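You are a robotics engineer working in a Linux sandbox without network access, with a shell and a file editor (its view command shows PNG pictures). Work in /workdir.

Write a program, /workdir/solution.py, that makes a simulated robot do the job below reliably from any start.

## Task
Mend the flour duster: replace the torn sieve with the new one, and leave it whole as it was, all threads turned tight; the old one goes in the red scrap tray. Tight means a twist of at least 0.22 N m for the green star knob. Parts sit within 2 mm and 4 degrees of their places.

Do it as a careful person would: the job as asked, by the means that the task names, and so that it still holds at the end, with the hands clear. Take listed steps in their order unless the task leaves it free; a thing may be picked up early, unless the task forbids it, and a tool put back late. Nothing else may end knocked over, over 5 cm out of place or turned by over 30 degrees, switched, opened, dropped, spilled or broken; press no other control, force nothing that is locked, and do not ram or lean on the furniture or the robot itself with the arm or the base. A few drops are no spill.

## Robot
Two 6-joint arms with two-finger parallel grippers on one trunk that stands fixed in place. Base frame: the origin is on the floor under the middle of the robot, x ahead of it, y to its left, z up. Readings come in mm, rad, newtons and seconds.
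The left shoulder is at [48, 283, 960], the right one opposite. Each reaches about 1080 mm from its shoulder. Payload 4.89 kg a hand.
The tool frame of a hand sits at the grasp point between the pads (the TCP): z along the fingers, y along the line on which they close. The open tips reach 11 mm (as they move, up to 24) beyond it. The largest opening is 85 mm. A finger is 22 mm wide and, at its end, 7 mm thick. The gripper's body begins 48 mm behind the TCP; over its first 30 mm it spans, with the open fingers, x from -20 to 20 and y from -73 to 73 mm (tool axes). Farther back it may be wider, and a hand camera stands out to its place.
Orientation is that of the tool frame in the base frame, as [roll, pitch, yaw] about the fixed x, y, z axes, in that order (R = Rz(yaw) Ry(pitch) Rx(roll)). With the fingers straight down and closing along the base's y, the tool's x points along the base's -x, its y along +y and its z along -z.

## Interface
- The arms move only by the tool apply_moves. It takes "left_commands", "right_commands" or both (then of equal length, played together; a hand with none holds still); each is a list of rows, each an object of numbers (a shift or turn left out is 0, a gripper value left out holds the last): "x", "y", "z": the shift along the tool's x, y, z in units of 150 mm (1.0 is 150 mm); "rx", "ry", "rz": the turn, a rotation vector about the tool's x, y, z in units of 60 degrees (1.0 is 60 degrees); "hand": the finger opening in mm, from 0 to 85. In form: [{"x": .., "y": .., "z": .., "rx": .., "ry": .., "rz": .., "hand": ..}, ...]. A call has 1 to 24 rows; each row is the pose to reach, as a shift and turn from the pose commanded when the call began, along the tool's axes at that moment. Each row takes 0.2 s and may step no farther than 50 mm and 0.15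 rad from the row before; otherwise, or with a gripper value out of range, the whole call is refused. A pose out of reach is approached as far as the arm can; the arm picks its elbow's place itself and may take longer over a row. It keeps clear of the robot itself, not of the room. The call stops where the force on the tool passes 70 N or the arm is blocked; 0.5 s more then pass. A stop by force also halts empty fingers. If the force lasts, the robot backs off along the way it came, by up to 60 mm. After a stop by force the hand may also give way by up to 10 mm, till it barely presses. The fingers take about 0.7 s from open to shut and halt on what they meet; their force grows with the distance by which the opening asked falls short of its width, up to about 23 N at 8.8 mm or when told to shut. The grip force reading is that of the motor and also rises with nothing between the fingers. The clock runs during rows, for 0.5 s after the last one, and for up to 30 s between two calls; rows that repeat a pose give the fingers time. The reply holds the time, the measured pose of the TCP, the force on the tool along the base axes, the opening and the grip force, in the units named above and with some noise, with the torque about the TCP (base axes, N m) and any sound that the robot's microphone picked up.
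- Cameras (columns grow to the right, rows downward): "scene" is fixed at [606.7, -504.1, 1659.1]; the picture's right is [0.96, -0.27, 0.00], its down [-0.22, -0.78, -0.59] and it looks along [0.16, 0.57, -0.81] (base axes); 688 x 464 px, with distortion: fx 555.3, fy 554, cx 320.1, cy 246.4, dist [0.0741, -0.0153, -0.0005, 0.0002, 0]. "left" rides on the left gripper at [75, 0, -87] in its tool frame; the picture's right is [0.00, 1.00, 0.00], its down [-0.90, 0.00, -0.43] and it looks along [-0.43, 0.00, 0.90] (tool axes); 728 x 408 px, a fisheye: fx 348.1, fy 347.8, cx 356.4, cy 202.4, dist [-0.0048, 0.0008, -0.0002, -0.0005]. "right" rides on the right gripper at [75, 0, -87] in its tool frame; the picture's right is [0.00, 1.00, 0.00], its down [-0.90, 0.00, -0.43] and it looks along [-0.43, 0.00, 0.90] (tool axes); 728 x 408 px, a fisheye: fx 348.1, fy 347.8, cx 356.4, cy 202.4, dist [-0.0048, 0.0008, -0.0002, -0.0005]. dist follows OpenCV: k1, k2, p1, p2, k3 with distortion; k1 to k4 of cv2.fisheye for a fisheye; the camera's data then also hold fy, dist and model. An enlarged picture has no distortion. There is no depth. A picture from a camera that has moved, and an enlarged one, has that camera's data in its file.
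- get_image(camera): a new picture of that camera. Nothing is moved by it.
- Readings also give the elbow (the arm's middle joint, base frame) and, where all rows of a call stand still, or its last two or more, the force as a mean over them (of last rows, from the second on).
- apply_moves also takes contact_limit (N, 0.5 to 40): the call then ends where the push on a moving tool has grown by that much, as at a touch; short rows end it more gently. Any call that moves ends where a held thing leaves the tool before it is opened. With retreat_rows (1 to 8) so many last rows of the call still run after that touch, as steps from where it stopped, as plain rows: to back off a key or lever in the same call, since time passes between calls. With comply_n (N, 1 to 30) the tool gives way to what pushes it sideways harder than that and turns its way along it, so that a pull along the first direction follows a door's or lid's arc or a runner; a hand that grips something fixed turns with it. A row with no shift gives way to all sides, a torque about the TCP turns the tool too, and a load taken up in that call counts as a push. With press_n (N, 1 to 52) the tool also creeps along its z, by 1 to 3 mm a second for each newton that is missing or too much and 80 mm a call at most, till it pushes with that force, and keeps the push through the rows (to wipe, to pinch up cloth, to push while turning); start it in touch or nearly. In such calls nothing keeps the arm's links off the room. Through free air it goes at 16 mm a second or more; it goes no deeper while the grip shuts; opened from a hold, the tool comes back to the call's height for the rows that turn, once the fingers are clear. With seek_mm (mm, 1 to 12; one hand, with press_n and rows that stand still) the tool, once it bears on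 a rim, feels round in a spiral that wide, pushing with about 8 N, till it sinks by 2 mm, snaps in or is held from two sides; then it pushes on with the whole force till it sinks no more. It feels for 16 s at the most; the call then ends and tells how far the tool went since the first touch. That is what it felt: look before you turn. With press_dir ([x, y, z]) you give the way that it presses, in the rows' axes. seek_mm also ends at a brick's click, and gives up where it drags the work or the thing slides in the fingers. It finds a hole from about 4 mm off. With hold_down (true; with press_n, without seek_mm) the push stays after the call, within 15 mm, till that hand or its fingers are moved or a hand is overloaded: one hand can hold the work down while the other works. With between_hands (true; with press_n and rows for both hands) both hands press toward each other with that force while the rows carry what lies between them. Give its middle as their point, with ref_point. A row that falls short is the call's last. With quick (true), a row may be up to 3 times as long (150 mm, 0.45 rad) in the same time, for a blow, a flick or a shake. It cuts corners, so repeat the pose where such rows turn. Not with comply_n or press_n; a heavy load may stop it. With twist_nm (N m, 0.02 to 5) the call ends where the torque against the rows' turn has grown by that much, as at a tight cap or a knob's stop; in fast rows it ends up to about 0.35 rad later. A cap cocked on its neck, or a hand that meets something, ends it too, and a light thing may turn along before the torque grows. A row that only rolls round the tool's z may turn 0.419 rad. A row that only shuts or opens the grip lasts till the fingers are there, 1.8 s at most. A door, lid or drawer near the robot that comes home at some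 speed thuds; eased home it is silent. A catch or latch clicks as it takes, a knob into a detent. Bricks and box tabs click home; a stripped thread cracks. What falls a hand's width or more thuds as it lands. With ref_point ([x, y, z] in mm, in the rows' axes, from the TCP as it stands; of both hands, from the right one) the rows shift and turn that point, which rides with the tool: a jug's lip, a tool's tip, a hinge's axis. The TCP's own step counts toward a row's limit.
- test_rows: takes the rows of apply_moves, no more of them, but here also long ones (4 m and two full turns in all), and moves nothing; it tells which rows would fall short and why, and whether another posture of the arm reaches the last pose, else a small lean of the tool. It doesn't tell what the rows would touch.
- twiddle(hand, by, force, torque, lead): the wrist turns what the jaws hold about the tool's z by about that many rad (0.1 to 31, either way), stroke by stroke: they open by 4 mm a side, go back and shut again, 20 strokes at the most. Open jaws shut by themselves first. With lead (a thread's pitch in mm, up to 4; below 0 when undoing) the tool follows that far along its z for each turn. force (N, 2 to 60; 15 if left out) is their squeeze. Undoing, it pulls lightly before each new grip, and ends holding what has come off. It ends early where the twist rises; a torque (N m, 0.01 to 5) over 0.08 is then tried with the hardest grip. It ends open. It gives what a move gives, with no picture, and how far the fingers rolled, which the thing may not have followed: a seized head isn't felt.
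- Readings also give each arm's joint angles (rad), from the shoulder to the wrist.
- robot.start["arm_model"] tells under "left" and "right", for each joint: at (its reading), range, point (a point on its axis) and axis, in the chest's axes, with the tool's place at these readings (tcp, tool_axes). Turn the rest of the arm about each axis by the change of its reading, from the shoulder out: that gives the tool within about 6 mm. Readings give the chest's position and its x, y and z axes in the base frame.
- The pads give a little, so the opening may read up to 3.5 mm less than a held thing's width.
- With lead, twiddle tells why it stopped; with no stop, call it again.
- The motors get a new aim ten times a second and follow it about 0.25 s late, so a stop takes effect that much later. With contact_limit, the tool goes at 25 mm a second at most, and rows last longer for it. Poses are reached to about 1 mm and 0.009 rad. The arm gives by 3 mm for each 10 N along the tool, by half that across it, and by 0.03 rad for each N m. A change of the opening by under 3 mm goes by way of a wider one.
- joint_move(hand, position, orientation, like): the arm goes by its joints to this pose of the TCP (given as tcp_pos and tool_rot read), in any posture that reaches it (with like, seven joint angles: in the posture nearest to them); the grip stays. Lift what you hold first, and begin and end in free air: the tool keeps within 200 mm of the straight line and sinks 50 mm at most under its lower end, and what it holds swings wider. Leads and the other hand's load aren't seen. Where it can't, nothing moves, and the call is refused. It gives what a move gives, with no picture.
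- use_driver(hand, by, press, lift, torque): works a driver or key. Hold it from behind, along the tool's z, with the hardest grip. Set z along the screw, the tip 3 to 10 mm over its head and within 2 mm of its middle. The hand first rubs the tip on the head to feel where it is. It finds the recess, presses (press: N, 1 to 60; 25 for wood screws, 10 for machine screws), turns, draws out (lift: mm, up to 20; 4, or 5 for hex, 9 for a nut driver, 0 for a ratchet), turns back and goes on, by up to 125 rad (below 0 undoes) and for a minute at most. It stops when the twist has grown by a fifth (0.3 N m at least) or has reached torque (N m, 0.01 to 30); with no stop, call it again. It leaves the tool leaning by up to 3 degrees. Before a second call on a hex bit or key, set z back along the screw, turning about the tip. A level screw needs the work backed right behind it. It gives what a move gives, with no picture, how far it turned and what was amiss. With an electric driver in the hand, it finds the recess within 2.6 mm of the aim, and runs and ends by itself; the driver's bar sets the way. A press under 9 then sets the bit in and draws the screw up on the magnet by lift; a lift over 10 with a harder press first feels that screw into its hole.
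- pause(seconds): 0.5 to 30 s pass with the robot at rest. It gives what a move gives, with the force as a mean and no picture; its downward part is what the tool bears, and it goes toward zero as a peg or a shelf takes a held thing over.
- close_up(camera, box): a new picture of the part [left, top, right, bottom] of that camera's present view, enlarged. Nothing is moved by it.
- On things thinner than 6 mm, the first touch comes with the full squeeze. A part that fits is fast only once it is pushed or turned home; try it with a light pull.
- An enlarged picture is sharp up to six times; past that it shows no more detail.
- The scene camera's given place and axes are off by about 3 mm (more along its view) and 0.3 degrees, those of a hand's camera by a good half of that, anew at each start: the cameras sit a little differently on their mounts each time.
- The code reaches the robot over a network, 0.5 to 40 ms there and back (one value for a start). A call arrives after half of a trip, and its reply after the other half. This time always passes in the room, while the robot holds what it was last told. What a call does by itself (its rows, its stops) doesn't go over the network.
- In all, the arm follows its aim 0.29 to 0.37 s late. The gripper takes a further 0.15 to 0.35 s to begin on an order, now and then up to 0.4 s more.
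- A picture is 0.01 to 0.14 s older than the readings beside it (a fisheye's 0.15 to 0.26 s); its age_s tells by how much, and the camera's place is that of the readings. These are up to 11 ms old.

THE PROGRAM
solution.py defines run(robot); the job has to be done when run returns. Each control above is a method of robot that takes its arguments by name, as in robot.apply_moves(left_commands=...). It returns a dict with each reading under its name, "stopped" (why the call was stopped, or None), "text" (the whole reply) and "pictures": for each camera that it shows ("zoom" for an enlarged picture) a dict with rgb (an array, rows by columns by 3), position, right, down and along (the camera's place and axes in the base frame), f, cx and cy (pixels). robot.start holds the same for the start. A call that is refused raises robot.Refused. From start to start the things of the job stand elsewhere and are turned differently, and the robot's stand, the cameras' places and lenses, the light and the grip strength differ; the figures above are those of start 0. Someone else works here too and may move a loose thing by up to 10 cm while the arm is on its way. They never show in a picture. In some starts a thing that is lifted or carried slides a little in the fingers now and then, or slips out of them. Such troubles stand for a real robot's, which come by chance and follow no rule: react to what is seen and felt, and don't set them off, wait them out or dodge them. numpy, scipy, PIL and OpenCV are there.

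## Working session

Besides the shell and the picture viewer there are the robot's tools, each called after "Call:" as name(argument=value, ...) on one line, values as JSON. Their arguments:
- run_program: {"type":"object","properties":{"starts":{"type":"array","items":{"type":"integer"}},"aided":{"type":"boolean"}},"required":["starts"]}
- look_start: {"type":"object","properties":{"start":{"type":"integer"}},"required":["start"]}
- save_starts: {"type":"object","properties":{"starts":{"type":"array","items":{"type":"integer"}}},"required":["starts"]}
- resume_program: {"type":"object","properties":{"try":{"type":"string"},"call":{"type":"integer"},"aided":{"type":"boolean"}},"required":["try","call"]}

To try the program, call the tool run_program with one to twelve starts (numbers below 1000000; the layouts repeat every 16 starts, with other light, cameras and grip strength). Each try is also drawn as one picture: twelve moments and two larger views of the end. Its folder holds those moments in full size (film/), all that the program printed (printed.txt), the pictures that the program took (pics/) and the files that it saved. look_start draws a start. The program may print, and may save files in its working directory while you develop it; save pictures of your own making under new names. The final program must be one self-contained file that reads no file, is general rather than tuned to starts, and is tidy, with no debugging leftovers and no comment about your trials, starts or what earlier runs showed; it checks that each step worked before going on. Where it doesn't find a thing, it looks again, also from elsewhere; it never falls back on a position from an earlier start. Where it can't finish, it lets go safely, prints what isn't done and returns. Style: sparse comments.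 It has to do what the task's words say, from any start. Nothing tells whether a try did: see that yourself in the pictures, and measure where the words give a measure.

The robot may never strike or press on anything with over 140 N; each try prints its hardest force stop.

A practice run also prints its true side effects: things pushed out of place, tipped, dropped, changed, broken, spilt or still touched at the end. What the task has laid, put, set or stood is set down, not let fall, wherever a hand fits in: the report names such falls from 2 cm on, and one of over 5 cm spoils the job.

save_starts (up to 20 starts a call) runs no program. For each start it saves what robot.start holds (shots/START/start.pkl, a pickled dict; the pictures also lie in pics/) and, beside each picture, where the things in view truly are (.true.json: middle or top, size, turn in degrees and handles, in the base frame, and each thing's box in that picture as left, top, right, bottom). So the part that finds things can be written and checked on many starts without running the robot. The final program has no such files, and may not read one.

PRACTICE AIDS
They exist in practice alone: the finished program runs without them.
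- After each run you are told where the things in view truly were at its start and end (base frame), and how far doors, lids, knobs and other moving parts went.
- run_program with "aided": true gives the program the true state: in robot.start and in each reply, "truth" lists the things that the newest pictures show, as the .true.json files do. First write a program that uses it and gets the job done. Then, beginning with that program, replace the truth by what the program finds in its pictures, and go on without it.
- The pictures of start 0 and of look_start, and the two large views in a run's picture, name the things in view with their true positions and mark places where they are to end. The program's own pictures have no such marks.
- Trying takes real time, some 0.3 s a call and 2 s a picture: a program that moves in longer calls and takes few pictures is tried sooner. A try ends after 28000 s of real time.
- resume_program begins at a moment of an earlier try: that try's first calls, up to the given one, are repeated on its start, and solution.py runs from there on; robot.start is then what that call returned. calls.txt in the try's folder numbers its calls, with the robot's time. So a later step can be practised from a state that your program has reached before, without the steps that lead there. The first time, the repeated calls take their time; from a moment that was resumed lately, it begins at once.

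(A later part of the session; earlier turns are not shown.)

```bash
cd /workdir && sed -n 1,520p solution.py
```

```text
"""Mends the flour duster: strips it, scraps the torn sieve and builds it up with the new one.

Lengths are in mm and angles in rad. A part's place is the middle of its underside, its "foot".
"""
from collections import namedtuple
from operator import itemgetter

import cv2
import numpy as np
from scipy.ndimage import gaussian_filter1d
from scipy.optimize import least_squares, minimize
from scipy.spatial.transform import Rotation

UP = np.array([0.0, 0.0, 1.0])

# seat: foot above the mat when built in; grip: TCP above the foot; width: where it is gripped;
# rings: round edges as (radius, height); marks: bands as (colour, inner, outer radius, height),
# the first of them in the colour of the hub.
Part = namedtuple('Part', 'name seat grip width radius rings marks')
SIEVE_RINGS = ((11, 18), (5.3, 18), (55, 12), (48.5, 12))
KNOB = Part('knob', 126, 26, 41, 21, ((7.8, 27.7),),
            (('green', 10, 17, 27), ('bare', 30, 40, 15)))
COVER = Part('cover', 100, 33, 34, 61, ((17, 26), (5.3, 26), (61, 8.2)),
             (('dark', 7, 15, 26), ('pale', 42, 58, 8), ('bare', 65, 71, 8)))
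ROTOR = Part('rotor', 71, 46, 22, 47, ((11, 31), (5.3, 31)),
             (('dark', 5, 10, 31), ('bare', 24, 42, 20), ('bare', 50, 56, 20)))
TORN = Part('torn sieve', 68, 30, 22, 55, SIEVE_RINGS,
            (('slate', 49, 54, 12), ('tan', 18, 42, 3), ('not bare', 6, 10, 18)))
NEW = Part('new sieve', 68, 30, 22, 55, SIEVE_RINGS,
           (('blue', 49, 54, 12), ('not blue', 18, 42, 3), ('blue', 6, 10, 18)))

# First and last hue, least and most saturation.
COLOURS = {'green': (45, 92, 40, 255), 'blue': (98, 125, 90, 255), 'slate': (88, 140, 12, 100),
           'pale': (0, 179, 0, 75), 'red': (-12, 6, 70, 255), 'tan': (7, 40, 28, 255),
           'bare': (10, 36, 62, 255), 'greenish': (35, 92, 40, 255)}
PLATE_GREY = np.array([0.96, 1.0, 1.07])  # the cover's plate, to which pictures are balanced

POST_TOP = 142
POST_RINGS = ((3.05, POST_TOP), (59.5, 106), (56.8, 106))
BODY_RADIUS = 105
MAT_THICKNESS = 10
TRAY_SIZE, TRAY_HEIGHT, TRAY_FLOOR = (186, 140), 25, 3
TRAY_PLAY = (42, 20)  # of a sieve that lies on the tray's floor
STAR = 19.7  # the middle of the knob's star above its foot
HUB_MIDDLE = 7  # below the hub's top
UPSIDE_DOWN = -0.85  # the z of a part's axis
STROKE = 12 * np.pi / 7  # six of the knob's seven lobes
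PITCH = 1.25
FEED = PITCH * STROKE / (2 * np.pi)
SNUG, TIGHT = 0.13, 0.42  # N m
CLEARANCE = 28  # of a carried part over the post
PARKING = {KNOB: (-60, 160, 0), COVER: (70, 200, 0), ROTOR: (-70, 260, 0)}  # from the duster
ATTEMPTS = 9

# The arm: from the TCP to the wrist, the wrist's link and offset, and the usable length of the rest.
HAND, LINK, OFFSET, REACH = 242, 100, 133, 804
FINGERTIPS = 21  # beyond the TCP
MOST_LEAN = 0.62

Fit = namedtuple('Fit', 'foot axis support')


class Mishap(Exception):
    """A step went wrong; another attempt may mend it."""


def norm(vector):
    return np.linalg.norm(vector, axis=-1)


def turn(rotvec):
    return Rotation.from_rotvec(rotvec).as_matrix()


def rotvec(matrix):
    return Rotation.from_matrix(matrix).as_rotvec()


def orient(yaw=0.0, tilt=0.0):
    """Fingers down, leaning by tilt toward the direction yaw."""
    return Rotation.from_euler('ZY', [yaw, -tilt]).as_matrix() @ np.diag([-1.0, 1.0, -1.0])


def heading(vector):
    return np.arctan2(vector[1], vector[0])


def wrapped(angle, period=2 * np.pi):
    return (angle + period / 2) % period - period / 2


def upright(axis):
    """The least rotation that brings UP onto axis."""
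    return Rotation.align_vectors([axis], [UP])[0].as_matrix()


def spokes(axis, count):
    angles = np.arange(count) * 2 * np.pi / count
    return np.column_stack([np.cos(angles), np.sin(angles), 0 * angles]) @ upright(axis).T


def raised(rings, height):
    return tuple((radius, level + height) for radius, level in rings)


class View:
    """A hand camera's picture, with the pose of the hand that took it."""

    def __init__(self, picture, arm):
        raw = np.asarray(picture['rgb'], np.float32)
        self.rgb, self.tone = (raw * arm.balance).round().astype(np.uint8), np.sqrt(raw + 10)
        self.focal = np.array([picture['f'], picture.get('fy', picture['f'])])
        self.middle = np.array([picture['cx'], picture['cy']])
        self.dist = picture['dist'] if picture.get('model') == 'fisheye' else None
        axes = np.column_stack([picture['right'], picture['down'], picture['along']])
        self.given = np.array(picture['position'], float), turn(rotvec(axes))
        self.tcp, self.tool, self.opening = arm.pos, arm.rot, arm.opening
        self.screens, self.blurred = [], {}
        self.correct(arm.camera_fix)

    def correct(self, fix):
        position, axes = self.given
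        self.pos, self.rot = position + axes @ fix[:3], axes @ turn(fix[3:] / 1000)

    def project(self, points):
        local = (points - self.pos) @ self.rot
        if self.dist is None:
            return local[..., :2] / np.maximum(local[..., 2:], 1e-3) * self.focal + self.middle
        radius = np.maximum(norm(local[..., :2]), 1e-9)
        angle = np.arctan2(radius, local[..., 2])
        angle = angle * (1 + sum(k * angle ** (2 * i + 2) for i, k in enumerate(self.dist)))
        return local[..., :2] * (angle / radius)[..., None] * self.focal + self.middle

    def ray(self, pixel):
        flat = (np.asarray(pixel) - self.middle) / self.focal
        off = max(norm(flat), 1e-9)
        angle = np.arctan(off) if self.dist is None else off
        return self.rot @ np.append(flat / off * np.sin(angle), np.cos(angle))

    def sample(self, image, points, outside=np.nan):
        pixels = self.project(points).astype(np.float32)
        return cv2.remap(image, pixels[..., 0], pixels[..., 1], cv2.INTER_LINEAR,
                         borderValue=(outside,) * 3)

    def visible(self, points):
        """Whether points are in the picture and not behind the fingers or a screening disc."""
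        pixels = self.project(points)
        seen = ((pixels > 2) & (pixels < np.array(self.rgb.shape[1::-1]) - 3)).all(-1)
        eye, sight = (self.pos - self.tcp) @ self.tool, (points - self.pos) @ self.tool
        wide = (self.opening / 85) ** 3
        tip = 26 - 11 * wide
        for face, first in ((20, 28), (13, 0), (0, 0), (-13, 0)):
            share = (face - eye[0]) / np.minimum(sight[..., 0], -1e-6)
            aside = np.abs(eye[1] + share * sight[..., 1]) - self.opening / 2
            back = tip - eye[2] - share * sight[..., 2]
            outside = 13 + 0.45 * back + 3 * np.maximum(back - 46 + 22 * wide, 0)
            finger = (back > first) & (aside > -0.5 - 3 * wide) & (aside < outside)
            seen &= ~((share < 1) & (finger | (back > tip + 46)))
        for centre, radius in self.screens:
            share = (centre[2] - self.pos[2]) / (points[..., 2] - self.pos[2])
            crossing = self.pos + share[..., None] * (points - self.pos)
            seen &= ~((share < 1) & (norm(crossing - centre) < radius))
        return seen

    def colour(self, name):
        if name.startswith('not '):
            return 1 - self.colour(name[4:])
        hue, saturation, value = np.moveaxis(cv2.cvtColor(self.rgb, cv2.COLOR_RGB2HSV).astype(int), -1, 0)
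        light = np.percentile(value, 75)
        mask = (value < 0.62 * light) & (saturation * value < 42 * light)
        if name != 'dark':
            first, last, dull, vivid = COLOURS[name]
            mask = (((hue - first) % 180 <= last - first) & (saturation >= dull)
                    & (saturation <= vivid) & ~(mask & (name in ('bare', 'pale'))))
        return mask.astype(np.float32)

    def edges(self, centre, axis, radius, window):
        """Rays (camera axes) to the sharpest edge on each spoke of a ring; also the spokes seen."""
        out = spokes(axis, 72)
        out = out[self.visible(centre + radius * out)]
        if not len(out):
            return np.zeros((0, 3)), 0
        step = norm(centre - self.pos) / self.focal[0] / 2
        count = int(window / step) + 7
        radii = radius + step * np.arange(-count, count + 1)
        tones = self.sample(self.tone, centre + out[:, None] * radii[:, None])
        slope = np.nan_to_num(norm(gaussian_filter1d(tones, 2.5, axis=1, order=1)))[:, 5:-5]
        peak = np.clip(slope.argmax(1), 1, slope.shape[1] - 2)
        before, at, after = (slope[np.arange(len(out)), peak + i] for i in (-1, 0, 1))
        good = (at > 0.04) & (at >= before) & (at >= after)
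        shift = 0.5 * (before - after) / np.minimum(before - 2 * at + after, -1e-9)
        points = centre + out * (radii[peak + 5] + step * shift)[:, None]
        return (points[good] - self.pos) @ self.rot, len(out)

    def misses(self, rays, centre, axis, radius):
        rays = rays @ self.rot.T
        points = self.pos + rays * ((centre - self.pos) @ axis / (rays @ axis))[:, None]
        return norm(points - centre) - radius

    def contrast(self, rings, feet, axis, gap=0.9, count=36):
        """For each of the feet, how strongly the rings show there."""
        middle, score = feet.mean(0), np.zeros(len(feet))
        blur = round(0.44 * gap * self.focal[0] / norm(middle + axis * rings[0][1] - self.pos), 1)
        if blur not in self.blurred:
            self.blurred[blur] = cv2.GaussianBlur(self.tone, (0, 0), max(blur, 0.1))
        for radius, height in rings:
            out = spokes(axis, count)
            out = out[self.visible(middle + axis * height + radius * out)]
            if len(out):
                inner, outer = (self.sample(self.blurred[blur], feet[:, None] + axis * height + out * reach)
                                for reach in (radius - gap, radius + gap))
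                score += np.minimum(np.nan_to_num(norm(outer - inner)), 2.0).sum(1)
        return score

    def search(self, rings, foot, axis, span, depth):
        """The foot near the given one at which the rings show the most contrast."""
        sight = foot + axis * rings[0][1] - self.pos
        steps = np.arange(-span, span + 0.1, 1.0)
        shifts = np.stack(np.meshgrid(steps, steps, [0.0]), -1).reshape(-1, 3) @ upright(axis).T
        feet = np.concatenate([foot + shifts + sight / abs(sight @ axis) * far
                               for far in np.arange(-depth, depth + 0.1, 3.0)])
        return feet[self.contrast(rings, feet, axis).argmax()]

    def fit(self, rings, foot, axis=UP, span=6, depth=0, lean=False):
        """Fits rings on a common axis: sideways, in height if depth is given, in tilt if lean."""
        foot = self.search(rings, foot, axis, span, depth)
        free = 5 if lean else 3 if depth else 2
        for window in (4.0, 2.5, 1.5, 0.9) if lean else (1.5, 0.9):
            edges = [self.edges(foot + axis * height, axis, radius, window)[0]
                     for radius, height in rings]
            frame = upright(axis)

            def pose(change):
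                change = np.pad(change, (0, 5 - free))
                tilted = turn(frame[:, :2] @ change[3:] / 50) @ axis
                return foot + frame @ change[:3] + (axis - tilted) * rings[0][1], tilted

            def misses(change):
                place, tilted = pose(change)
                return np.concatenate([0.05 * change] + [
                    self.misses(rays, place + tilted * height, tilted, radius)
                    for rays, (radius, height) in zip(edges, rings)])

            foot, axis = pose(least_squares(misses, np.zeros(free), loss='cauchy',
                                            f_scale=window / 5).x)
        hits = spokes_seen = 0
        for radius, height in rings:
            rays, count = self.edges(foot + axis * height, axis, radius, 1.3)
            hits += np.sum(np.abs(self.misses(rays, foot + axis * height, axis, radius)) < 0.5)
            spokes_seen += count
        return Fit(foot, axis, hits / max(spokes_seen, 24 * len(rings)))

    def measure(self, part, foot, axis=UP, span=6):
        """Fits a part that should be near foot, in height and tilt too if need be."""
        fit = self.fit(part.rings, foot, axis, span)
        if fit.support < 0.65:
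            free = self.fit(part.rings, foot, axis, span + 4, depth=9, lean=part.radius > 50)
            if free.support > fit.support + 0.15:
                return free
        return fit

    def rotor_angle(self, foot):
        """The direction of one of the rotor's three arms, from the edges of their top faces."""
        out = spokes(UP, 360)
        points = foot + 20.5 * UP + out[:, None] * np.arange(18.0, 44.0)[:, None]
        aside = np.cross(UP, out)[:, None]
        strips = [self.sample(self.tone, points + gap * aside) for gap in (-4.5, -2.2, 2.2, 4.5)]
        left, inner, right = np.minimum(np.nan_to_num(norm(np.diff(strips, axis=0))), 2.0)
        score = ((left + right - 2 * inner) * self.visible(points)).mean(1).reshape(3, -1).sum(0)
        return np.radians(gaussian_filter1d(score, 1.5, mode='wrap').argmax())

    def knob_sight(self):
        """The ray to the largest green patch, and how far off a knob of that size would be."""
        mask = cv2.morphologyEx(self.colour('green').astype(np.uint8), cv2.MORPH_OPEN, np.ones((3, 3)))
        outlines = cv2.findContours(mask, cv2.RETR_EXTERNAL, cv2.CHAIN_APPROX_NONE)[0]
        if outlines:
            pixel, radius = cv2.minEnclosingCircle(max(outlines, key=cv2.contourArea))
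            distance = KNOB.radius * self.focal[0] / radius
            if 100 < distance < 750:
                return self.ray(pixel), distance
        raise Mishap('no green knob in view')


def triangulate_knob(first, second):
    (one, distance), (other, _) = first.knob_sight(), second.knob_sight()
    rays = np.column_stack([one, -other])
    lengths = np.linalg.lstsq(rays, second.pos - first.pos, rcond=None)[0]
    if norm(rays @ lengths + first.pos - second.pos) > 10 or abs(lengths[0] / distance - 1) > 0.3:
        raise Mishap('the two views of the knob disagree')
    return first.pos + one * lengths[0]


def leanings(*slants):
    """UP and, for each slant, axes that lean by so much all round."""
    return [UP] + [np.cos(slant) * UP + np.sin(slant) * out for slant in slants for out in spokes(UP, 10)]


def refine(cost, point, axis, rounds):
    """The least cost near this point and axis, with the point and the axis that give it."""
    pose = np.append(point, 18 * axis)
    result = minimize(lambda pose: cost(pose[:3], pose[3:] / norm(pose[3:])), pose, method='Nelder-Mead',
                      options={'initial_simplex': pose + 2 * np.eye(7, 6, -1), 'maxfev': rounds})
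    return result.fun, result.x[:3], result.x[3:] / norm(result.x[3:])


def knob_pose(views):
    """The star's middle and the axis at which a drawing of the knob best covers the green."""
    scale = 110 / views[0].rgb.shape[1]
    greens = [cv2.resize(view.colour('greenish'), None, fx=scale, fy=scale, interpolation=cv2.INTER_AREA)
              for view in views]

    def mismatch(middle, axis):
        out, total = spokes(axis, 16), 0.0
        for view, green in zip(views, greens):
            drawing = np.zeros(green.shape, np.uint8)
            metal = (7.8, [7.8], 0) if (view.pos - middle) @ axis > 0 else (5, [-STAR], 0)
            for radius, levels, shade in ((10, [-STAR, 0], 1), (19.4, [-7.7, 7.7], 1), metal):
                points = np.concatenate([middle + level * axis + radius * out for level in levels])
                corners = (16 * (scale * view.project(points) - 0.5)).astype(np.int32)
                cv2.fillConvexPoly(drawing, cv2.convexHull(corners), shade, shift=4)
            total += np.abs(drawing - green).sum() / green.sum()
        return total / len(views)

    middle = triangulate_knob(*views)
    guesses = [refine(mismatch, middle, axis, 70) for axis in [-UP, *leanings(0.8, 1.57)]]
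    guesses = [refine(mismatch, *guess[1:], 300) for guess in sorted(guesses, key=itemgetter(0))[:4]]
    cost, middle, axis = min(guesses, key=itemgetter(0))
    if cost > 0.35:
        raise Mishap('the knob is partly hidden')
    return middle, axis


def hub_pose(views, part, near, span, base):
    """Fits the hub of a part that lies askew within span of near; the fit's foot is the hub's middle."""
    rings = raised(part.rings[:2], HUB_MIDDLE - part.rings[0][1])
    steps = np.arange(-span, span, 2.0)
    grid = np.stack(np.meshgrid(near[0] + steps, near[1] + steps, base[2] + np.arange(6, 170, 2.0)), -1)
    grid = grid.reshape(len(steps) ** 2, -1, 3)
    likeness = norm(grid[..., :2] - base[:2]) > 9
    likeness |= grid[..., 2] > base[2] + part.seat + part.rings[0][1]
    for view in views:
        blur = 0.4 * rings[0][0] * view.focal[0] / norm(view.pos - near)
        mask = cv2.GaussianBlur(view.colour(part.marks[0][0]), (0, 0), blur)
        likeness = likeness * (0.1 + view.sample(mask, grid, 0.0))
    middles = grid.reshape(-1, 3)[np.argsort(-likeness, axis=None)[:16000]]

    def facing(middle, axis):
        return [view for view in views if (view.pos - middle) @ axis > 0.15 * norm(view.pos - middle)]

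    def dullness(middle, axis):
        return -sum(view.contrast(rings, middle[None], axis)[0] for view in facing(middle, axis))

    guesses = []
    for axis in leanings(0.4, 0.8, 1.2):
        score = sum((view.contrast(rings, middles, axis, 1.6, 12) for view in facing(middles[0], axis)),
                    np.zeros(len(middles)))
        guesses.append(refine(dullness, middles[score.argmax()], axis, 120))
    _, middle, axis = min(guesses, key=itemgetter(0))
    support = sorted([0, 0] + [view.fit(rings, middle, axis, 0).support for view in facing(middle, axis)])
    return Fit(middle, axis, np.mean(support[-2:]))


def box_round(mask, bridge=1):
    """The least rectangle round the mask's largest patch, as a mask and as corners (row, column)."""
    mask = cv2.morphologyEx(mask.astype(np.uint8), cv2.MORPH_OPEN, np.ones((3, 3)))
    mask = cv2.morphologyEx(mask, cv2.MORPH_CLOSE, np.ones((bridge, bridge)))
    outlines = cv2.findContours(mask, cv2.RETR_EXTERNAL, cv2.CHAIN_APPROX_NONE)[0]
    if not outlines:
        raise Mishap('the picture does not show the work')
    largest = max(outlines, key=lambda points: cv2.contourArea(cv2.convexHull(points)))
    corners = cv2.boxPoints(cv2.minAreaRect(largest))
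    return cv2.fillConvexPoly(0 * mask, corners.round().astype(np.int32), 1) > 0, corners[:, ::-1]


class Table:
    """A survey picture, laid out as a plan of the table round the duster."""
    CELL = 2.0

    def __init__(self, view, base):
        self.view, self.base = view, base
        view.screens = [(base + height * UP, radius) for height, radius in
                        ((20, 92), (45, 72), (65, 62), (85, 62), (108, 64), (130, 20), (152, 24))]
        xs, ys = np.arange(-340, 300, self.CELL), np.arange(-580, 480, self.CELL)
        self.grid = base + np.stack(np.meshgrid(xs, ys, [0.0], indexing='ij'), -1)[:, :, 0]
        self.seen = {}
        self.taken = np.zeros(self.grid.shape[:2], bool)
        hue = cv2.cvtColor(view.sample(view.rgb, self.grid, 0), cv2.COLOR_RGB2HSV)[..., 0].astype(int)
        bare = self.plan('bare') > 0.5
        hues = hue[bare & (norm(self.grid - base) < 190)]
        if not hues.size:
            raise Mishap('the mat is not in view')
        self.mat = box_round(bare & (np.abs(hue - np.percentile(hues, 60)) <= 3))[0]

    def visible(self, height):
        if height not in self.seen:
            self.seen[height] = self.view.visible(self.grid + height * UP).astype(np.float32)
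        return self.seen[height]

    def plan(self, colour, height=0):
        mask = self.view.colour(colour)
        return self.view.sample(mask, self.grid + height * UP, 0.0) * self.visible(height)

    def depth_in(self, region):
        padded = np.pad(region.astype(np.uint8), 1)
        return cv2.distanceTransform(padded, cv2.DIST_L2, 5)[1:-1, 1:-1] * self.CELL

    def share(self, colour, inner, outer, height):
        """For each cell, the share of the visible band round it that has this colour."""
        steps = np.arange(-(outer // self.CELL), outer // self.CELL + 1) * self.CELL
        radius = np.hypot(*np.meshgrid(steps, steps))
        band = ((radius >= inner) & (radius <= outer)).astype(np.float32)
        coloured, seen = (cv2.filter2D(plan, -1, band, borderType=cv2.BORDER_CONSTANT)
                          for plan in (self.plan(colour, height), self.visible(height)))
        return coloured / np.maximum(seen, 0.7 * band.sum())

    def find(self, part):
        score = np.prod([self.share(*mark) for mark in part.marks], axis=0)
        score *= np.where(self.mat, 1.0, 0.75 * cv2.dilate(self.mat.astype(np.uint8), np.ones((111, 111))))
        score *= norm(self.grid - self.base) > BODY_RADIUS
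        cell = np.unravel_index(score.argmax(), score.shape)
        if score[cell] < 0.4:
            return None
        foot, sight = self.grid[cell], self.grid[cell] - self.view.pos
        return foot if self.mat[cell] else foot - MAT_THICKNESS * sight / sight[2]

    def tray(self):
        """The middle of the tray's floor and the direction of its long side."""
        bottom, top = (box_round(self.plan('red', height) > 0.5, 15)[0] for height in (0, TRAY_HEIGHT))
        corners = box_round(bottom & top)[1] * self.CELL + self.grid[0, 0, :2]
        sides = np.array(sorted(np.diff(corners[:3], axis=0), key=norm, reverse=True))
        if np.abs(norm(sides) - TRAY_SIZE).max() > 12:
            raise Mishap('the tray is not wholly in view')
        return (np.append(corners.mean(0), self.base[2] + TRAY_FLOOR),
                np.append(sides[0] / norm(sides[0]), 0.0))

    def free_spot(self, part, wish, arms, room):
        """The place on the mat nearest to wish with room for the part and the hand."""
        clear = cv2.medianBlur((self.plan('bare') > 0.5).astype(np.uint8), 3)
        allowed = ((self.depth_in(clear) > room)
                   & (self.depth_in(self.mat) > room - 14)
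                   & (norm(self.grid - self.base) > max(BODY_RADIUS + part.radius + 12, 160))
                   & (norm(self.grid - self.base - [75, 0, 0]) > 125) & ~self.taken)
        for arm in arms:
            allowed &= arm.reaches(self.grid + 110 * UP)
        if not allowed.any():
            raise Mishap(f'no free place for the {part.name}')
        spots = self.grid[allowed]
        return spots[norm(spots - wish).argmin()]


class Arm:
    """One arm with its camera. It keeps the commanded pose (aim), to which rows are relative."""

    def __init__(self, robot, name):
        self.robot, self.name = robot, name
        self.side = 1 if name == 'left' else -1
        self.read(robot.start)
        self.aim = self.pos, self.rot
        self.shoulder = np.array(robot.start['chest position']) + [60, 420 * self.side, 0]
        self.camera_fix, self.balance = np.zeros(6), np.ones(3)
        self.first_view = View(robot.start['pictures'][name], self)
        self.held = None

    def read(self, reply):
        self.pos = np.array(reply[f'{self.name}_tcp_pos'], float)
        self.rot = Rotation.from_euler('xyz', reply[f'{self.name}_tool_rot']).as_matrix()
        self.force = np.array(reply.get(f'{self.name}_mean force') or reply[f'{self.name}_wrist_force'])
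        self.torque = np.array(reply[f'{self.name}_wrist_torque'])
        self.opening = reply[f'{self.name}_opening']
        self.wrist = reply[f'{self.name}_joint angles'][-1]

    def reaches(self, points, fingers=-UP):
        """Whether the TCP gets to points with the fingers in this direction."""
        wrist = points - HAND * fingers - self.shoulder
        out = np.sqrt(np.maximum(norm(wrist[..., :2]) ** 2 - OFFSET ** 2, 0))
        pan = np.arctan2(wrist[..., 1], wrist[..., 0]) + self.side * np.arctan2(OFFSET, out)
        tilt = np.arctan2(fingers[0] * np.cos(pan) + fingers[1] * np.sin(pan), -fingers[2])
        return np.hypot(out - LINK * np.cos(tilt), wrist[..., 2] - LINK * np.sin(tilt)) < REACH

    def outward(self, point):
        offset = (point - self.shoulder) * [1, 1, 0]
        return offset / norm(offset)

    def leaning(self, point, tilt):
        """The tool's orientation at point with the fingers leaning outward by tilt."""
        return orient(heading(self.outward(point)), tilt)

    def within_reach(self, point, rot=None):
        """The point, drawn toward the shoulder as far as need be."""
        while not self.reaches(point, (self.aim[1] if rot is None else rot)[:, 2]):
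            point = point - 5 * self.outward(point)
        return point

    def play(self, poses, hand=None, **options):
        """Runs through the poses; returns why it stopped short, or None."""
        for first in range(0, len(poses), 24):
            (origin, axes), rows = self.aim, []
            for pos, rot in poses[first:first + 24]:
                values = np.append(axes.T @ (pos - origin) / 150, rotvec(axes.T @ rot) / (np.pi / 3))
                rows.append(dict(zip(('x', 'y', 'z', 'rx', 'ry', 'rz'), values.round(7).tolist())))
                if hand is not None:
                    rows[-1]['hand'] = hand
            reply = self.robot.apply_moves(**{f'{self.name}_commands': rows}, **options)
            self.read(reply)
            self.aim = pos, rot
            stop = reply['stopped'] or ('out of reach' if 'out of reach' in reply['text'] else None)
            if stop and 'contact_limit' in options:
                self.aim = np.append(pos[:2], self.pos[2]), rot
            elif stop or 'press_n' in options:
                self.aim = self.pos, self.rot
            self.check_hold()
            if stop:
                return stop
        return None

    def line(self, pos, rot, step, step_angle=0.14, ease=True):
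        origin, axes = self.aim
        swing = rotvec(axes.T @ rot)
        count = int(max(1, np.ceil(norm(pos - origin) / step), np.ceil(norm(swing) / step_angle)))
        shares = np.arange(1, count + 1) / count
```

```bash
cd /workdir && sed -n 520,900p solution.py
```

```text
        shares = np.arange(1, count + 1) / count
        if ease and count > 1:
            shares = np.append(shares - 0.5 / count, 1.0)
        return [(origin + share * (pos - origin), axes @ turn(share * swing)) for share in shares]

    def move(self, pos, rot=None, hand=None):
        rot = self.aim[1] if rot is None else rot
        stop = self.play(self.line(np.asarray(pos, float), rot, 30 if self.held else 45), hand)
        if stop:
            raise Mishap(f'the {self.name} arm stopped: {stop}')

    def hover(self, point, yaw, hand=None):
        """Brings the upright hand as near to point and yaw as the arm and the wrist allow."""
        radial = heading(self.outward(point))
        swing = np.clip(wrapped(yaw - radial), -2.75, 2.75)
        if swing * self.wrist < 0:
            self.roll(self.wrist)
        rot = orient(radial + swing)
        self.move(self.within_reach(point, rot), rot, hand)

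    def servo(self, pos, rot=None, tolerance=0.4):
        """Moves, then works off the error that the joints' friction leaves."""
        rot = self.aim[1] if rot is None else rot
        if norm(pos - self.aim[0]) > 1e-6 or norm(rotvec(rot @ self.aim[1].T)) > 1e-6:
            self.move(pos, rot)
        for _ in range(4):
            error, swing = pos - self.pos, rotvec(rot @ self.rot.T)
            if norm(error * [1, 1, 0.5]) < tolerance and norm(swing) < tolerance / 70:
                break
            self.aim = pos - 0.8 * error, turn(-0.8 * swing) @ rot
            self.move(pos, rot)

    def feel(self, height, limit=4, step=3):
        """Goes straight down or up to this height; returns whether it met something first."""
        pos, rot = self.aim
        stop = self.play(self.line(np.append(pos[:2], height), rot, step, ease=False), contact_limit=limit)
        if stop and 'force' not in stop:
            raise Mishap(f'the {self.name} arm stopped: {stop}')
        return bool(stop)

    def roll(self, angle, height=None, step=0.41, **options):
        """Turns about the tool's z, clockwise from above; returns why it stopped short, or None."""
        pos, rot = self.aim
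        shift = 0.0 if height is None else pos[2] - height
        count = int(max(1, np.ceil(abs(angle) / step)))
        return self.play([(pos + rot[:, 2] * shift * share, rot @ turn(UP * angle * share))
                          for share in np.arange(1, count + 1) / count], **options)

    def fingers(self, opening):
        self.play([self.aim], hand=opening)

    def rest(self):
        """Waits till the arm has stopped creeping, since pictures lag behind the readings."""
        for _ in range(3):
            pos, rot = self.pos, self.rot
            self.read(self.robot.pause(seconds=0.5))
            if norm(self.pos - pos) < 0.6 and norm(rotvec(rot.T @ self.rot)) < 0.0035:
                break

    def view(self):
        self.rest()
        return View(self.robot.get_image(camera=self.name)['pictures'][self.name], self)

    def close_up(self, point, radius):
        self.rest()
        first = self.first_view
        pixel = first.project(first.tcp + first.tool @ self.rot.T @ (point - self.pos))
        eye = self.pos + self.rot @ first.tool.T @ (first.pos - first.tcp)
        half = radius / norm(point - eye) * first.focal[0]
        size = first.rgb.shape[1::-1]
        low, high = np.clip([pixel - half, pixel + half], 0, size).astype(int)
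        if min(high - low) < 16:
            raise Mishap('the place to look at is out of view')
        reply = self.robot.close_up(camera=self.name, box=[*low.tolist(), *high.tolist()])
        return View(reply['pictures']['zoom'], self)

    def holds(self):
        return self.held is not None and abs(self.opening - self.held.part.width) < 5

    def check_hold(self):
        if self.held and not self.holds():
            raise Mishap(f'the {self.held.part.name} has slipped out of the fingers')

    def rise(self, height):
        if self.aim[0][2] < height - 1:
            self.move(np.append(self.aim[0][:2], height))


class Held:
    """A part in the fingers, with its foot and axis in the tool frame."""

    def __init__(self, part, arm, fit):
        self.part, self.arm = part, arm
        self.foot, self.axis = arm.rot.T @ (fit.foot - arm.pos), arm.rot.T @ fit.axis

    def place(self):
        return self.arm.pos + self.arm.rot @ self.foot

    def pose(self, foot, yaw):
        """The tool pose that stands the part upright at foot."""
        rot = orient(yaw)
        rot = upright(rot @ self.axis).T @ rot
        return foot - rot @ self.foot, rot


class Job:
    def __init__(self, robot):
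        self.left, self.right = Arm(robot, 'left'), Arm(robot, 'right')
        self.active = self.right
        self.refused = robot.Refused
        self.base = None  # the post's axis, at the level of the mat
        self.table = None
        self.outlook = 0
        self.handled = self.lost_at = None
        self.rotor_angle = None
        self.scrapped = False

    # Looking

    def use(self, arm):
        """Makes way for this arm by drawing the other one back."""
        if arm is not self.active:
            self.withdraw(self.active)
            self.active = arm
        return arm

    def withdraw(self, arm):
        self.clear(arm)
        arm.move(arm.shoulder + [370, 0, 170], orient())

    def clear(self, arm):
        if self.base is not None and arm.aim[0][2] < self.base[2] + POST_TOP + 49:
            arm.move(arm.within_reach(np.append(arm.aim[0][:2], self.base[2] + POST_TOP + 50)))
        if abs(arm.wrist) > 2.4:
            arm.roll(arm.wrist)

    def wide_view(self, across, ahead=660):
        arm = self.use(self.left)
        self.clear(arm)
        forward, aside = ((0, 0), (40, -170), (40, 150), (-80, 0))[self.outlook % 4]
        pos = np.array([ahead + forward, max(across + aside, 0), arm.shoulder[2] + 170])
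        rot = orient(0, 0.2)
        arm.move(arm.within_reach(pos, rot), rot, hand=85)
        return arm.view()

    def survey(self):
        self.table = Table(self.wide_view(self.base[1] - 20, max(660, self.base[0] - 190)), self.base)
        return self.table

    def spot_knob(self, across):
        """Roughly where the knob is, from two views of the whole table."""
        arm, first = self.left, self.wide_view(across)
        rough = first.pos + np.multiply(*first.knob_sight())
        aside = 110 if rough[1] > arm.pos[1] else -110
        arm.move([min(rough[0] - 90, 740), arm.pos[1] + aside, arm.pos[2]], orient(0, 0.15))
        return triangulate_knob(first, arm.view())

    def find_duster(self):
        self.calibrate(self.spot_knob(170) - (KNOB.seat + 22) * UP)
        return True

    def calibrate(self, base):
        """Finds the duster's axis and the left camera's error and colour cast from views all round."""
        arm, views = self.left, []
        rings = raised(KNOB.rings, KNOB.seat) + raised(COVER.rings[2:], COVER.seat)
        for yaw, tilt, distance in ((0, 0, 110), (2.0, -0.3, 110), (0.9, 0.35, 80),
                                    (-0.9, -0.2, 80), (-2.1, -0.1, 110), (0, 0, 80)):
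            rot = orient(yaw, tilt)
            pos = base + 120 * UP - rot @ [15, 0, distance + 10]
            if not arm.reaches(pos, rot[:, 2]):
                continue
            arm.move(pos, rot)
            view = arm.close_up(base + 115 * UP, 80)
            fit = view.fit(rings, base, span=12, depth=12)
            if fit.support < 0.5:
                raise Mishap('the duster is not where its knob seemed to be')
            views.append((view, [view.edges(fit.foot + height * UP, UP, radius, 0.9)[0]
                                 for radius, height in rings]))
            base = fit.foot

        def misses(guess):
            parts = [guess[3:] / [4, 4, 4, 8, 8, 8]]
            for view, edges in views:
                view.correct(guess[3:])
                parts += [view.misses(rays, guess[:3] + height * UP, UP, radius)
                          for rays, (radius, height) in zip(edges, rings)]
            return np.concatenate(parts)

        result = least_squares(misses, np.append(base, np.zeros(6)), loss='soft_l1', f_scale=0.2)
        if len(views) < 4 or np.median(np.abs(result.fun)) > 0.5:
            raise Mishap('the views of the duster disagree')
        self.base, arm.camera_fix = result.x[:3], result.x[3:]
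        plate = self.base + (COVER.seat + 8) * UP + 50 * spokes(UP, 40)
        greys = np.concatenate([view.sample(view.rgb, plate[None], 0)[0, view.visible(plate)]
                                for view, _ in views]) + 1.0
        gain = PLATE_GREY / np.median(greys / greys.mean(1, keepdims=True), axis=0)
        arm.balance = gain / gain.max()

    def sight_duster(self, view, top, places=((0, 0),), span=6):
        """Where the view shows the duster's axis, if top should be uppermost; None if it doesn't."""
        guises = [POST_RINGS]
        if top is KNOB:
            guises = [raised(COVER.rings[2:], COVER.seat)]
        elif top is COVER:
            guises.append(POST_RINGS[:1] + raised(COVER.rings[::2], COVER.seat))
        held = self.active.held
        view.screens = [(held.place() + 10 * UP, held.part.radius + 4)] if held else []
        depth = 3 if self.active is self.right else 0  # only the left camera is calibrated
        fit = max((view.fit(rings, self.base + [x, y, 0], UP, span, depth)
                   for rings in guises for x, y in places), key=lambda fit: fit.support)
        return fit.foot if fit.support > 0.55 else None

    def sight_from(self, offset, rot, top, hand=None):
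        """Looks at the duster from this offset, searching for it if it has been shifted."""
        arm = self.left
        for _ in range(2):
            arm.move(self.base + offset, rot, hand)
            view = arm.close_up(self.base + 105 * UP, 78)
            base = self.sight_duster(view, top)
            if base is not None:
                return view, base if norm(base - self.base) > (2 if arm.held else 0) else self.base
            arm.move(self.base + [-110 if arm.held else -70, 130 if arm.held else 0, 310], orient(0, 0.15))
            places = [(x, y) for x in range(-90, 91, 60) for y in range(-90, 91, 60)]
            base = self.sight_duster(arm.close_up(self.base + 110 * UP, 190), top, places, 30)
            if base is None:
                break
            self.base = base
        raise Mishap('the duster is not to be seen')

    def inspect(self, top):
        """Looks into the duster from above; returns the view and whether top is on its seat."""
        self.clear(self.use(self.left))
        view, self.base = self.sight_from((POST_TOP + 58) * UP, orient(), top, hand=70)
        seat = self.base + top.seat * UP
        fit = view.fit(top.rings[:1] + top.rings[3:], seat, span=3)
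        return view, bool(fit.support > 0.4 and norm(fit.foot - seat) < 1.8)

    def gauge(self, arm):
        """Measures the held part anew; returns how far it has slid in the fingers."""
        held = arm.held
        part, foot, axis = held.part, held.place(), arm.rot @ held.axis
        view = arm.close_up(foot + (part.rings[0][1] - 6) * axis, max(part.radius, 35) + 12)
        arm.check_hold()
        foot, axis = held.place(), arm.rot @ held.axis
        fit = view.fit(part.rings, foot, axis, span=4)
        if fit.support < (0.7 if part.radius > 50 else 0.55) or norm(fit.foot - foot) > 0.8:
            fit = max((view.fit(part.rings, foot - sunk * UP, axis, 8, depth=3, lean=part.radius > 50)
                       for sunk in range(-6, 28, 6)), key=lambda fit: fit.support)
        if fit.support < 0.55:
            return np.inf
        arm.held = Held(part, arm, fit)
        return norm(fit.foot - foot)

    # Handling

    def grip_pose(self, part, foot, yaw, tilt):
        rot = orient(yaw, tilt)
        return foot + (part.grip - 18 + 8 * np.sin(tilt)) * UP - 18 * rot[:, 2], rot

    def grasp(self, arm, part, foot, yaw, tilt):
        """From above the part: comes down on it, shuts and measures how it lies in the fingers."""
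        pos, rot = self.grip_pose(part, foot, yaw, tilt)
        arm.servo(pos + 22 * UP, rot, tolerance=1.0)
        if arm.feel(pos[2], step=4):
            raise Mishap(f'the fingers met something above the {part.name}')
        arm.servo(pos, tolerance=0.6)
        arm.fingers(0)
        if abs(arm.opening - part.width) > 3:
            raise Mishap(f'the fingers missed the {part.name}')
        fit = Fit(foot, UP, 1.0)
        if norm(foot[:2] - self.base[:2]) > 5:
            view = arm.close_up(foot + part.rings[0][1] * UP, max(part.radius, 35) + 8)
            fit = view.measure(part, foot, span=5)
        if fit.support < 0.4:
            raise Mishap(f'the {part.name} does not lie well in the fingers')
        arm.held, self.handled = Held(part, arm, fit), part

    def pick_up(self, arm, part, foot, tilt):
        """Picks a part up from the table; returns the view from above it and its exact place."""
        self.use(arm)
        yaw = heading(foot - arm.shoulder) if tilt else 0.0
        if norm(foot - self.base) < 158:
            yaw = np.clip(heading(self.base - foot), -2.3, 2.3)
        pos, rot = self.grip_pose(part, foot, yaw, tilt)
        arm.move(self.gate(arm, pos, self.base[2] + POST_TOP + 70, rot), rot, hand=part.width + 22)
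        arm.move(pos + 62 * UP)
        view = arm.close_up(foot + 15 * UP, part.radius + 28)
        fit = view.measure(part, foot, span=14)
        if fit.support < 0.55:
            raise Mishap(f'the {part.name} is not where it was')
        self.grasp(arm, part, fit.foot, yaw, tilt)
        return view, fit.foot

    def gate(self, arm, pos, height, rot=None):
        """A point at this height, clear of the duster, from which pos is reached in a line."""
        away = (pos - self.base) * [1, 1, 0]
        return arm.within_reach(np.append((self.base + away * min(1, 185 / norm(away)))[:2], height), rot)

    def lift_clear(self, arm):
        """Raises the held part above the post, gently while it is on it."""
        height = self.base[2] + POST_TOP + CLEARANCE + arm.pos[2] - arm.held.place()[2]
        if norm((arm.held.place() - self.base)[:2]) < 15:
            for _ in range(3):
                if not arm.feel(height, limit=12, step=5):
                    return height
                arm.servo(arm.aim[0] + (self.base - arm.held.place()) * [1, 1, 0])
            raise Mishap(f'the {arm.held.part.name} does not come off the post')
        arm.rise(min(arm.pos[2] + 30, height))
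        arm.move(self.gate(arm, arm.aim[0], height))
        return height

    def set_down(self, arm, spot):
        """Carries the held part to spot and lets go once it rests there."""
        part = arm.held.part
        height = self.lift_clear(arm)
        leaning = arm.held.axis[2] > -0.999
        yaw = heading(spot - arm.shoulder) if leaning else heading(-arm.aim[1][:, 0])
        pos, rot = arm.held.pose(spot, yaw)
        arm.move(self.gate(arm, pos, height, rot), rot)
        arm.move(pos + 55 * UP)
        self.gauge(arm)
        pos, rot = arm.held.pose(spot, yaw)
        arm.servo(pos + 45 * UP, rot, tolerance=1.5)
        touched = arm.feel(pos[2] + 8, step=5) or arm.feel(pos[2] - 14, step=2)
        gap = arm.held.place()[2] - spot[2]
        if touched and gap > 9:
            gap = 0 if self.gauge(arm) == np.inf else arm.held.place()[2] - spot[2]
        if not touched or gap > 9:
            self.table.taken |= norm(self.table.grid - spot) < 110
            raise Mishap(f'the {part.name} found no level place to rest')
        self.release(arm)

    def release(self, arm):
        opening, arm.held = arm.held.part.width + 18, None
        arm.fingers(opening)
        arm.rise(arm.aim[0][2] + 45)

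    def parking(self, part, arms=None):
        wish = self.base + PARKING.get(part, [-130, -130, 0])
        return self.table.free_spot(part, wish, arms or [self.left], max(part.radius + 14, 50))

    def slide_on(self, arm, yaw, depth):
        """Lowers the held part over the post till its foot is depth above the mat."""
        part = arm.held.part
        pos, rot = arm.held.pose(self.base + (POST_TOP + 3 - (14 if part is ROTOR else 0)) * UP, yaw)
        goal = arm.held.pose(self.base + depth * UP, yaw)[0]
        arm.servo(np.append(pos[:2], arm.aim[0][2]), rot, tolerance=0.8)
        if arm.feel(pos[2], step=5):
            raise Mishap(f'the {part.name} met something above the post')
        arm.servo(pos, rot, tolerance=0.3)
        down = (rot.T @ -UP).tolist()
        circle = spokes(UP, 9)[np.arange(14) % 9] * np.minimum(np.arange(14), 4)[:, None] * 0.55
        for attempt in range(6):
            touched = arm.feel(goal[2] - 11, limit=5, step=2.5)
            if not touched:
                raise Mishap(f'the {part.name} has not met its seat')
            # Below the post's shoulder nothing catches; a gap there is a slide in the fingers.
            if arm.pos[2] - goal[2] < (11 if attempt and part is not KNOB else 2.5):
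                return
            middle = np.append(goal[:2], arm.pos[2])
            if attempt < 3:
                arm.play([(middle + aside, rot) for aside in [*circle, 0]], press_n=6, press_dir=down)
            elif attempt < 5:
                arm.play([arm.aim] * 3, press_n=8, seek_mm=4, press_dir=down)
            arm.servo(np.append(goal[:2], arm.pos[2] + 2), rot)
        raise Mishap(f'the {part.name} does not go onto the post')

    def bring_over(self, part, foot, under):
        """Fetches a part from the table and holds it over the post; returns the hand's yaw."""
        arm = self.left
        _, tilt = self.choose([arm], lambda _: [foot + 95 * UP], 0.55)
        view, foot = self.pick_up(arm, part, foot, tilt)
        yaw = 0.0
        if part is ROTOR:
            turned = view.rotor_angle(foot) - self.rotor_angle
            yaw = wrapped(heading(-arm.rot[:, 0]) - turned, 2 * np.pi / 3)
        if arm.held.axis[2] > -np.cos(0.27):
            self.set_down(arm, self.parking(part))
            return None
        self.lift_clear(arm)
        over = (POST_TOP + CLEARANCE) * UP
```

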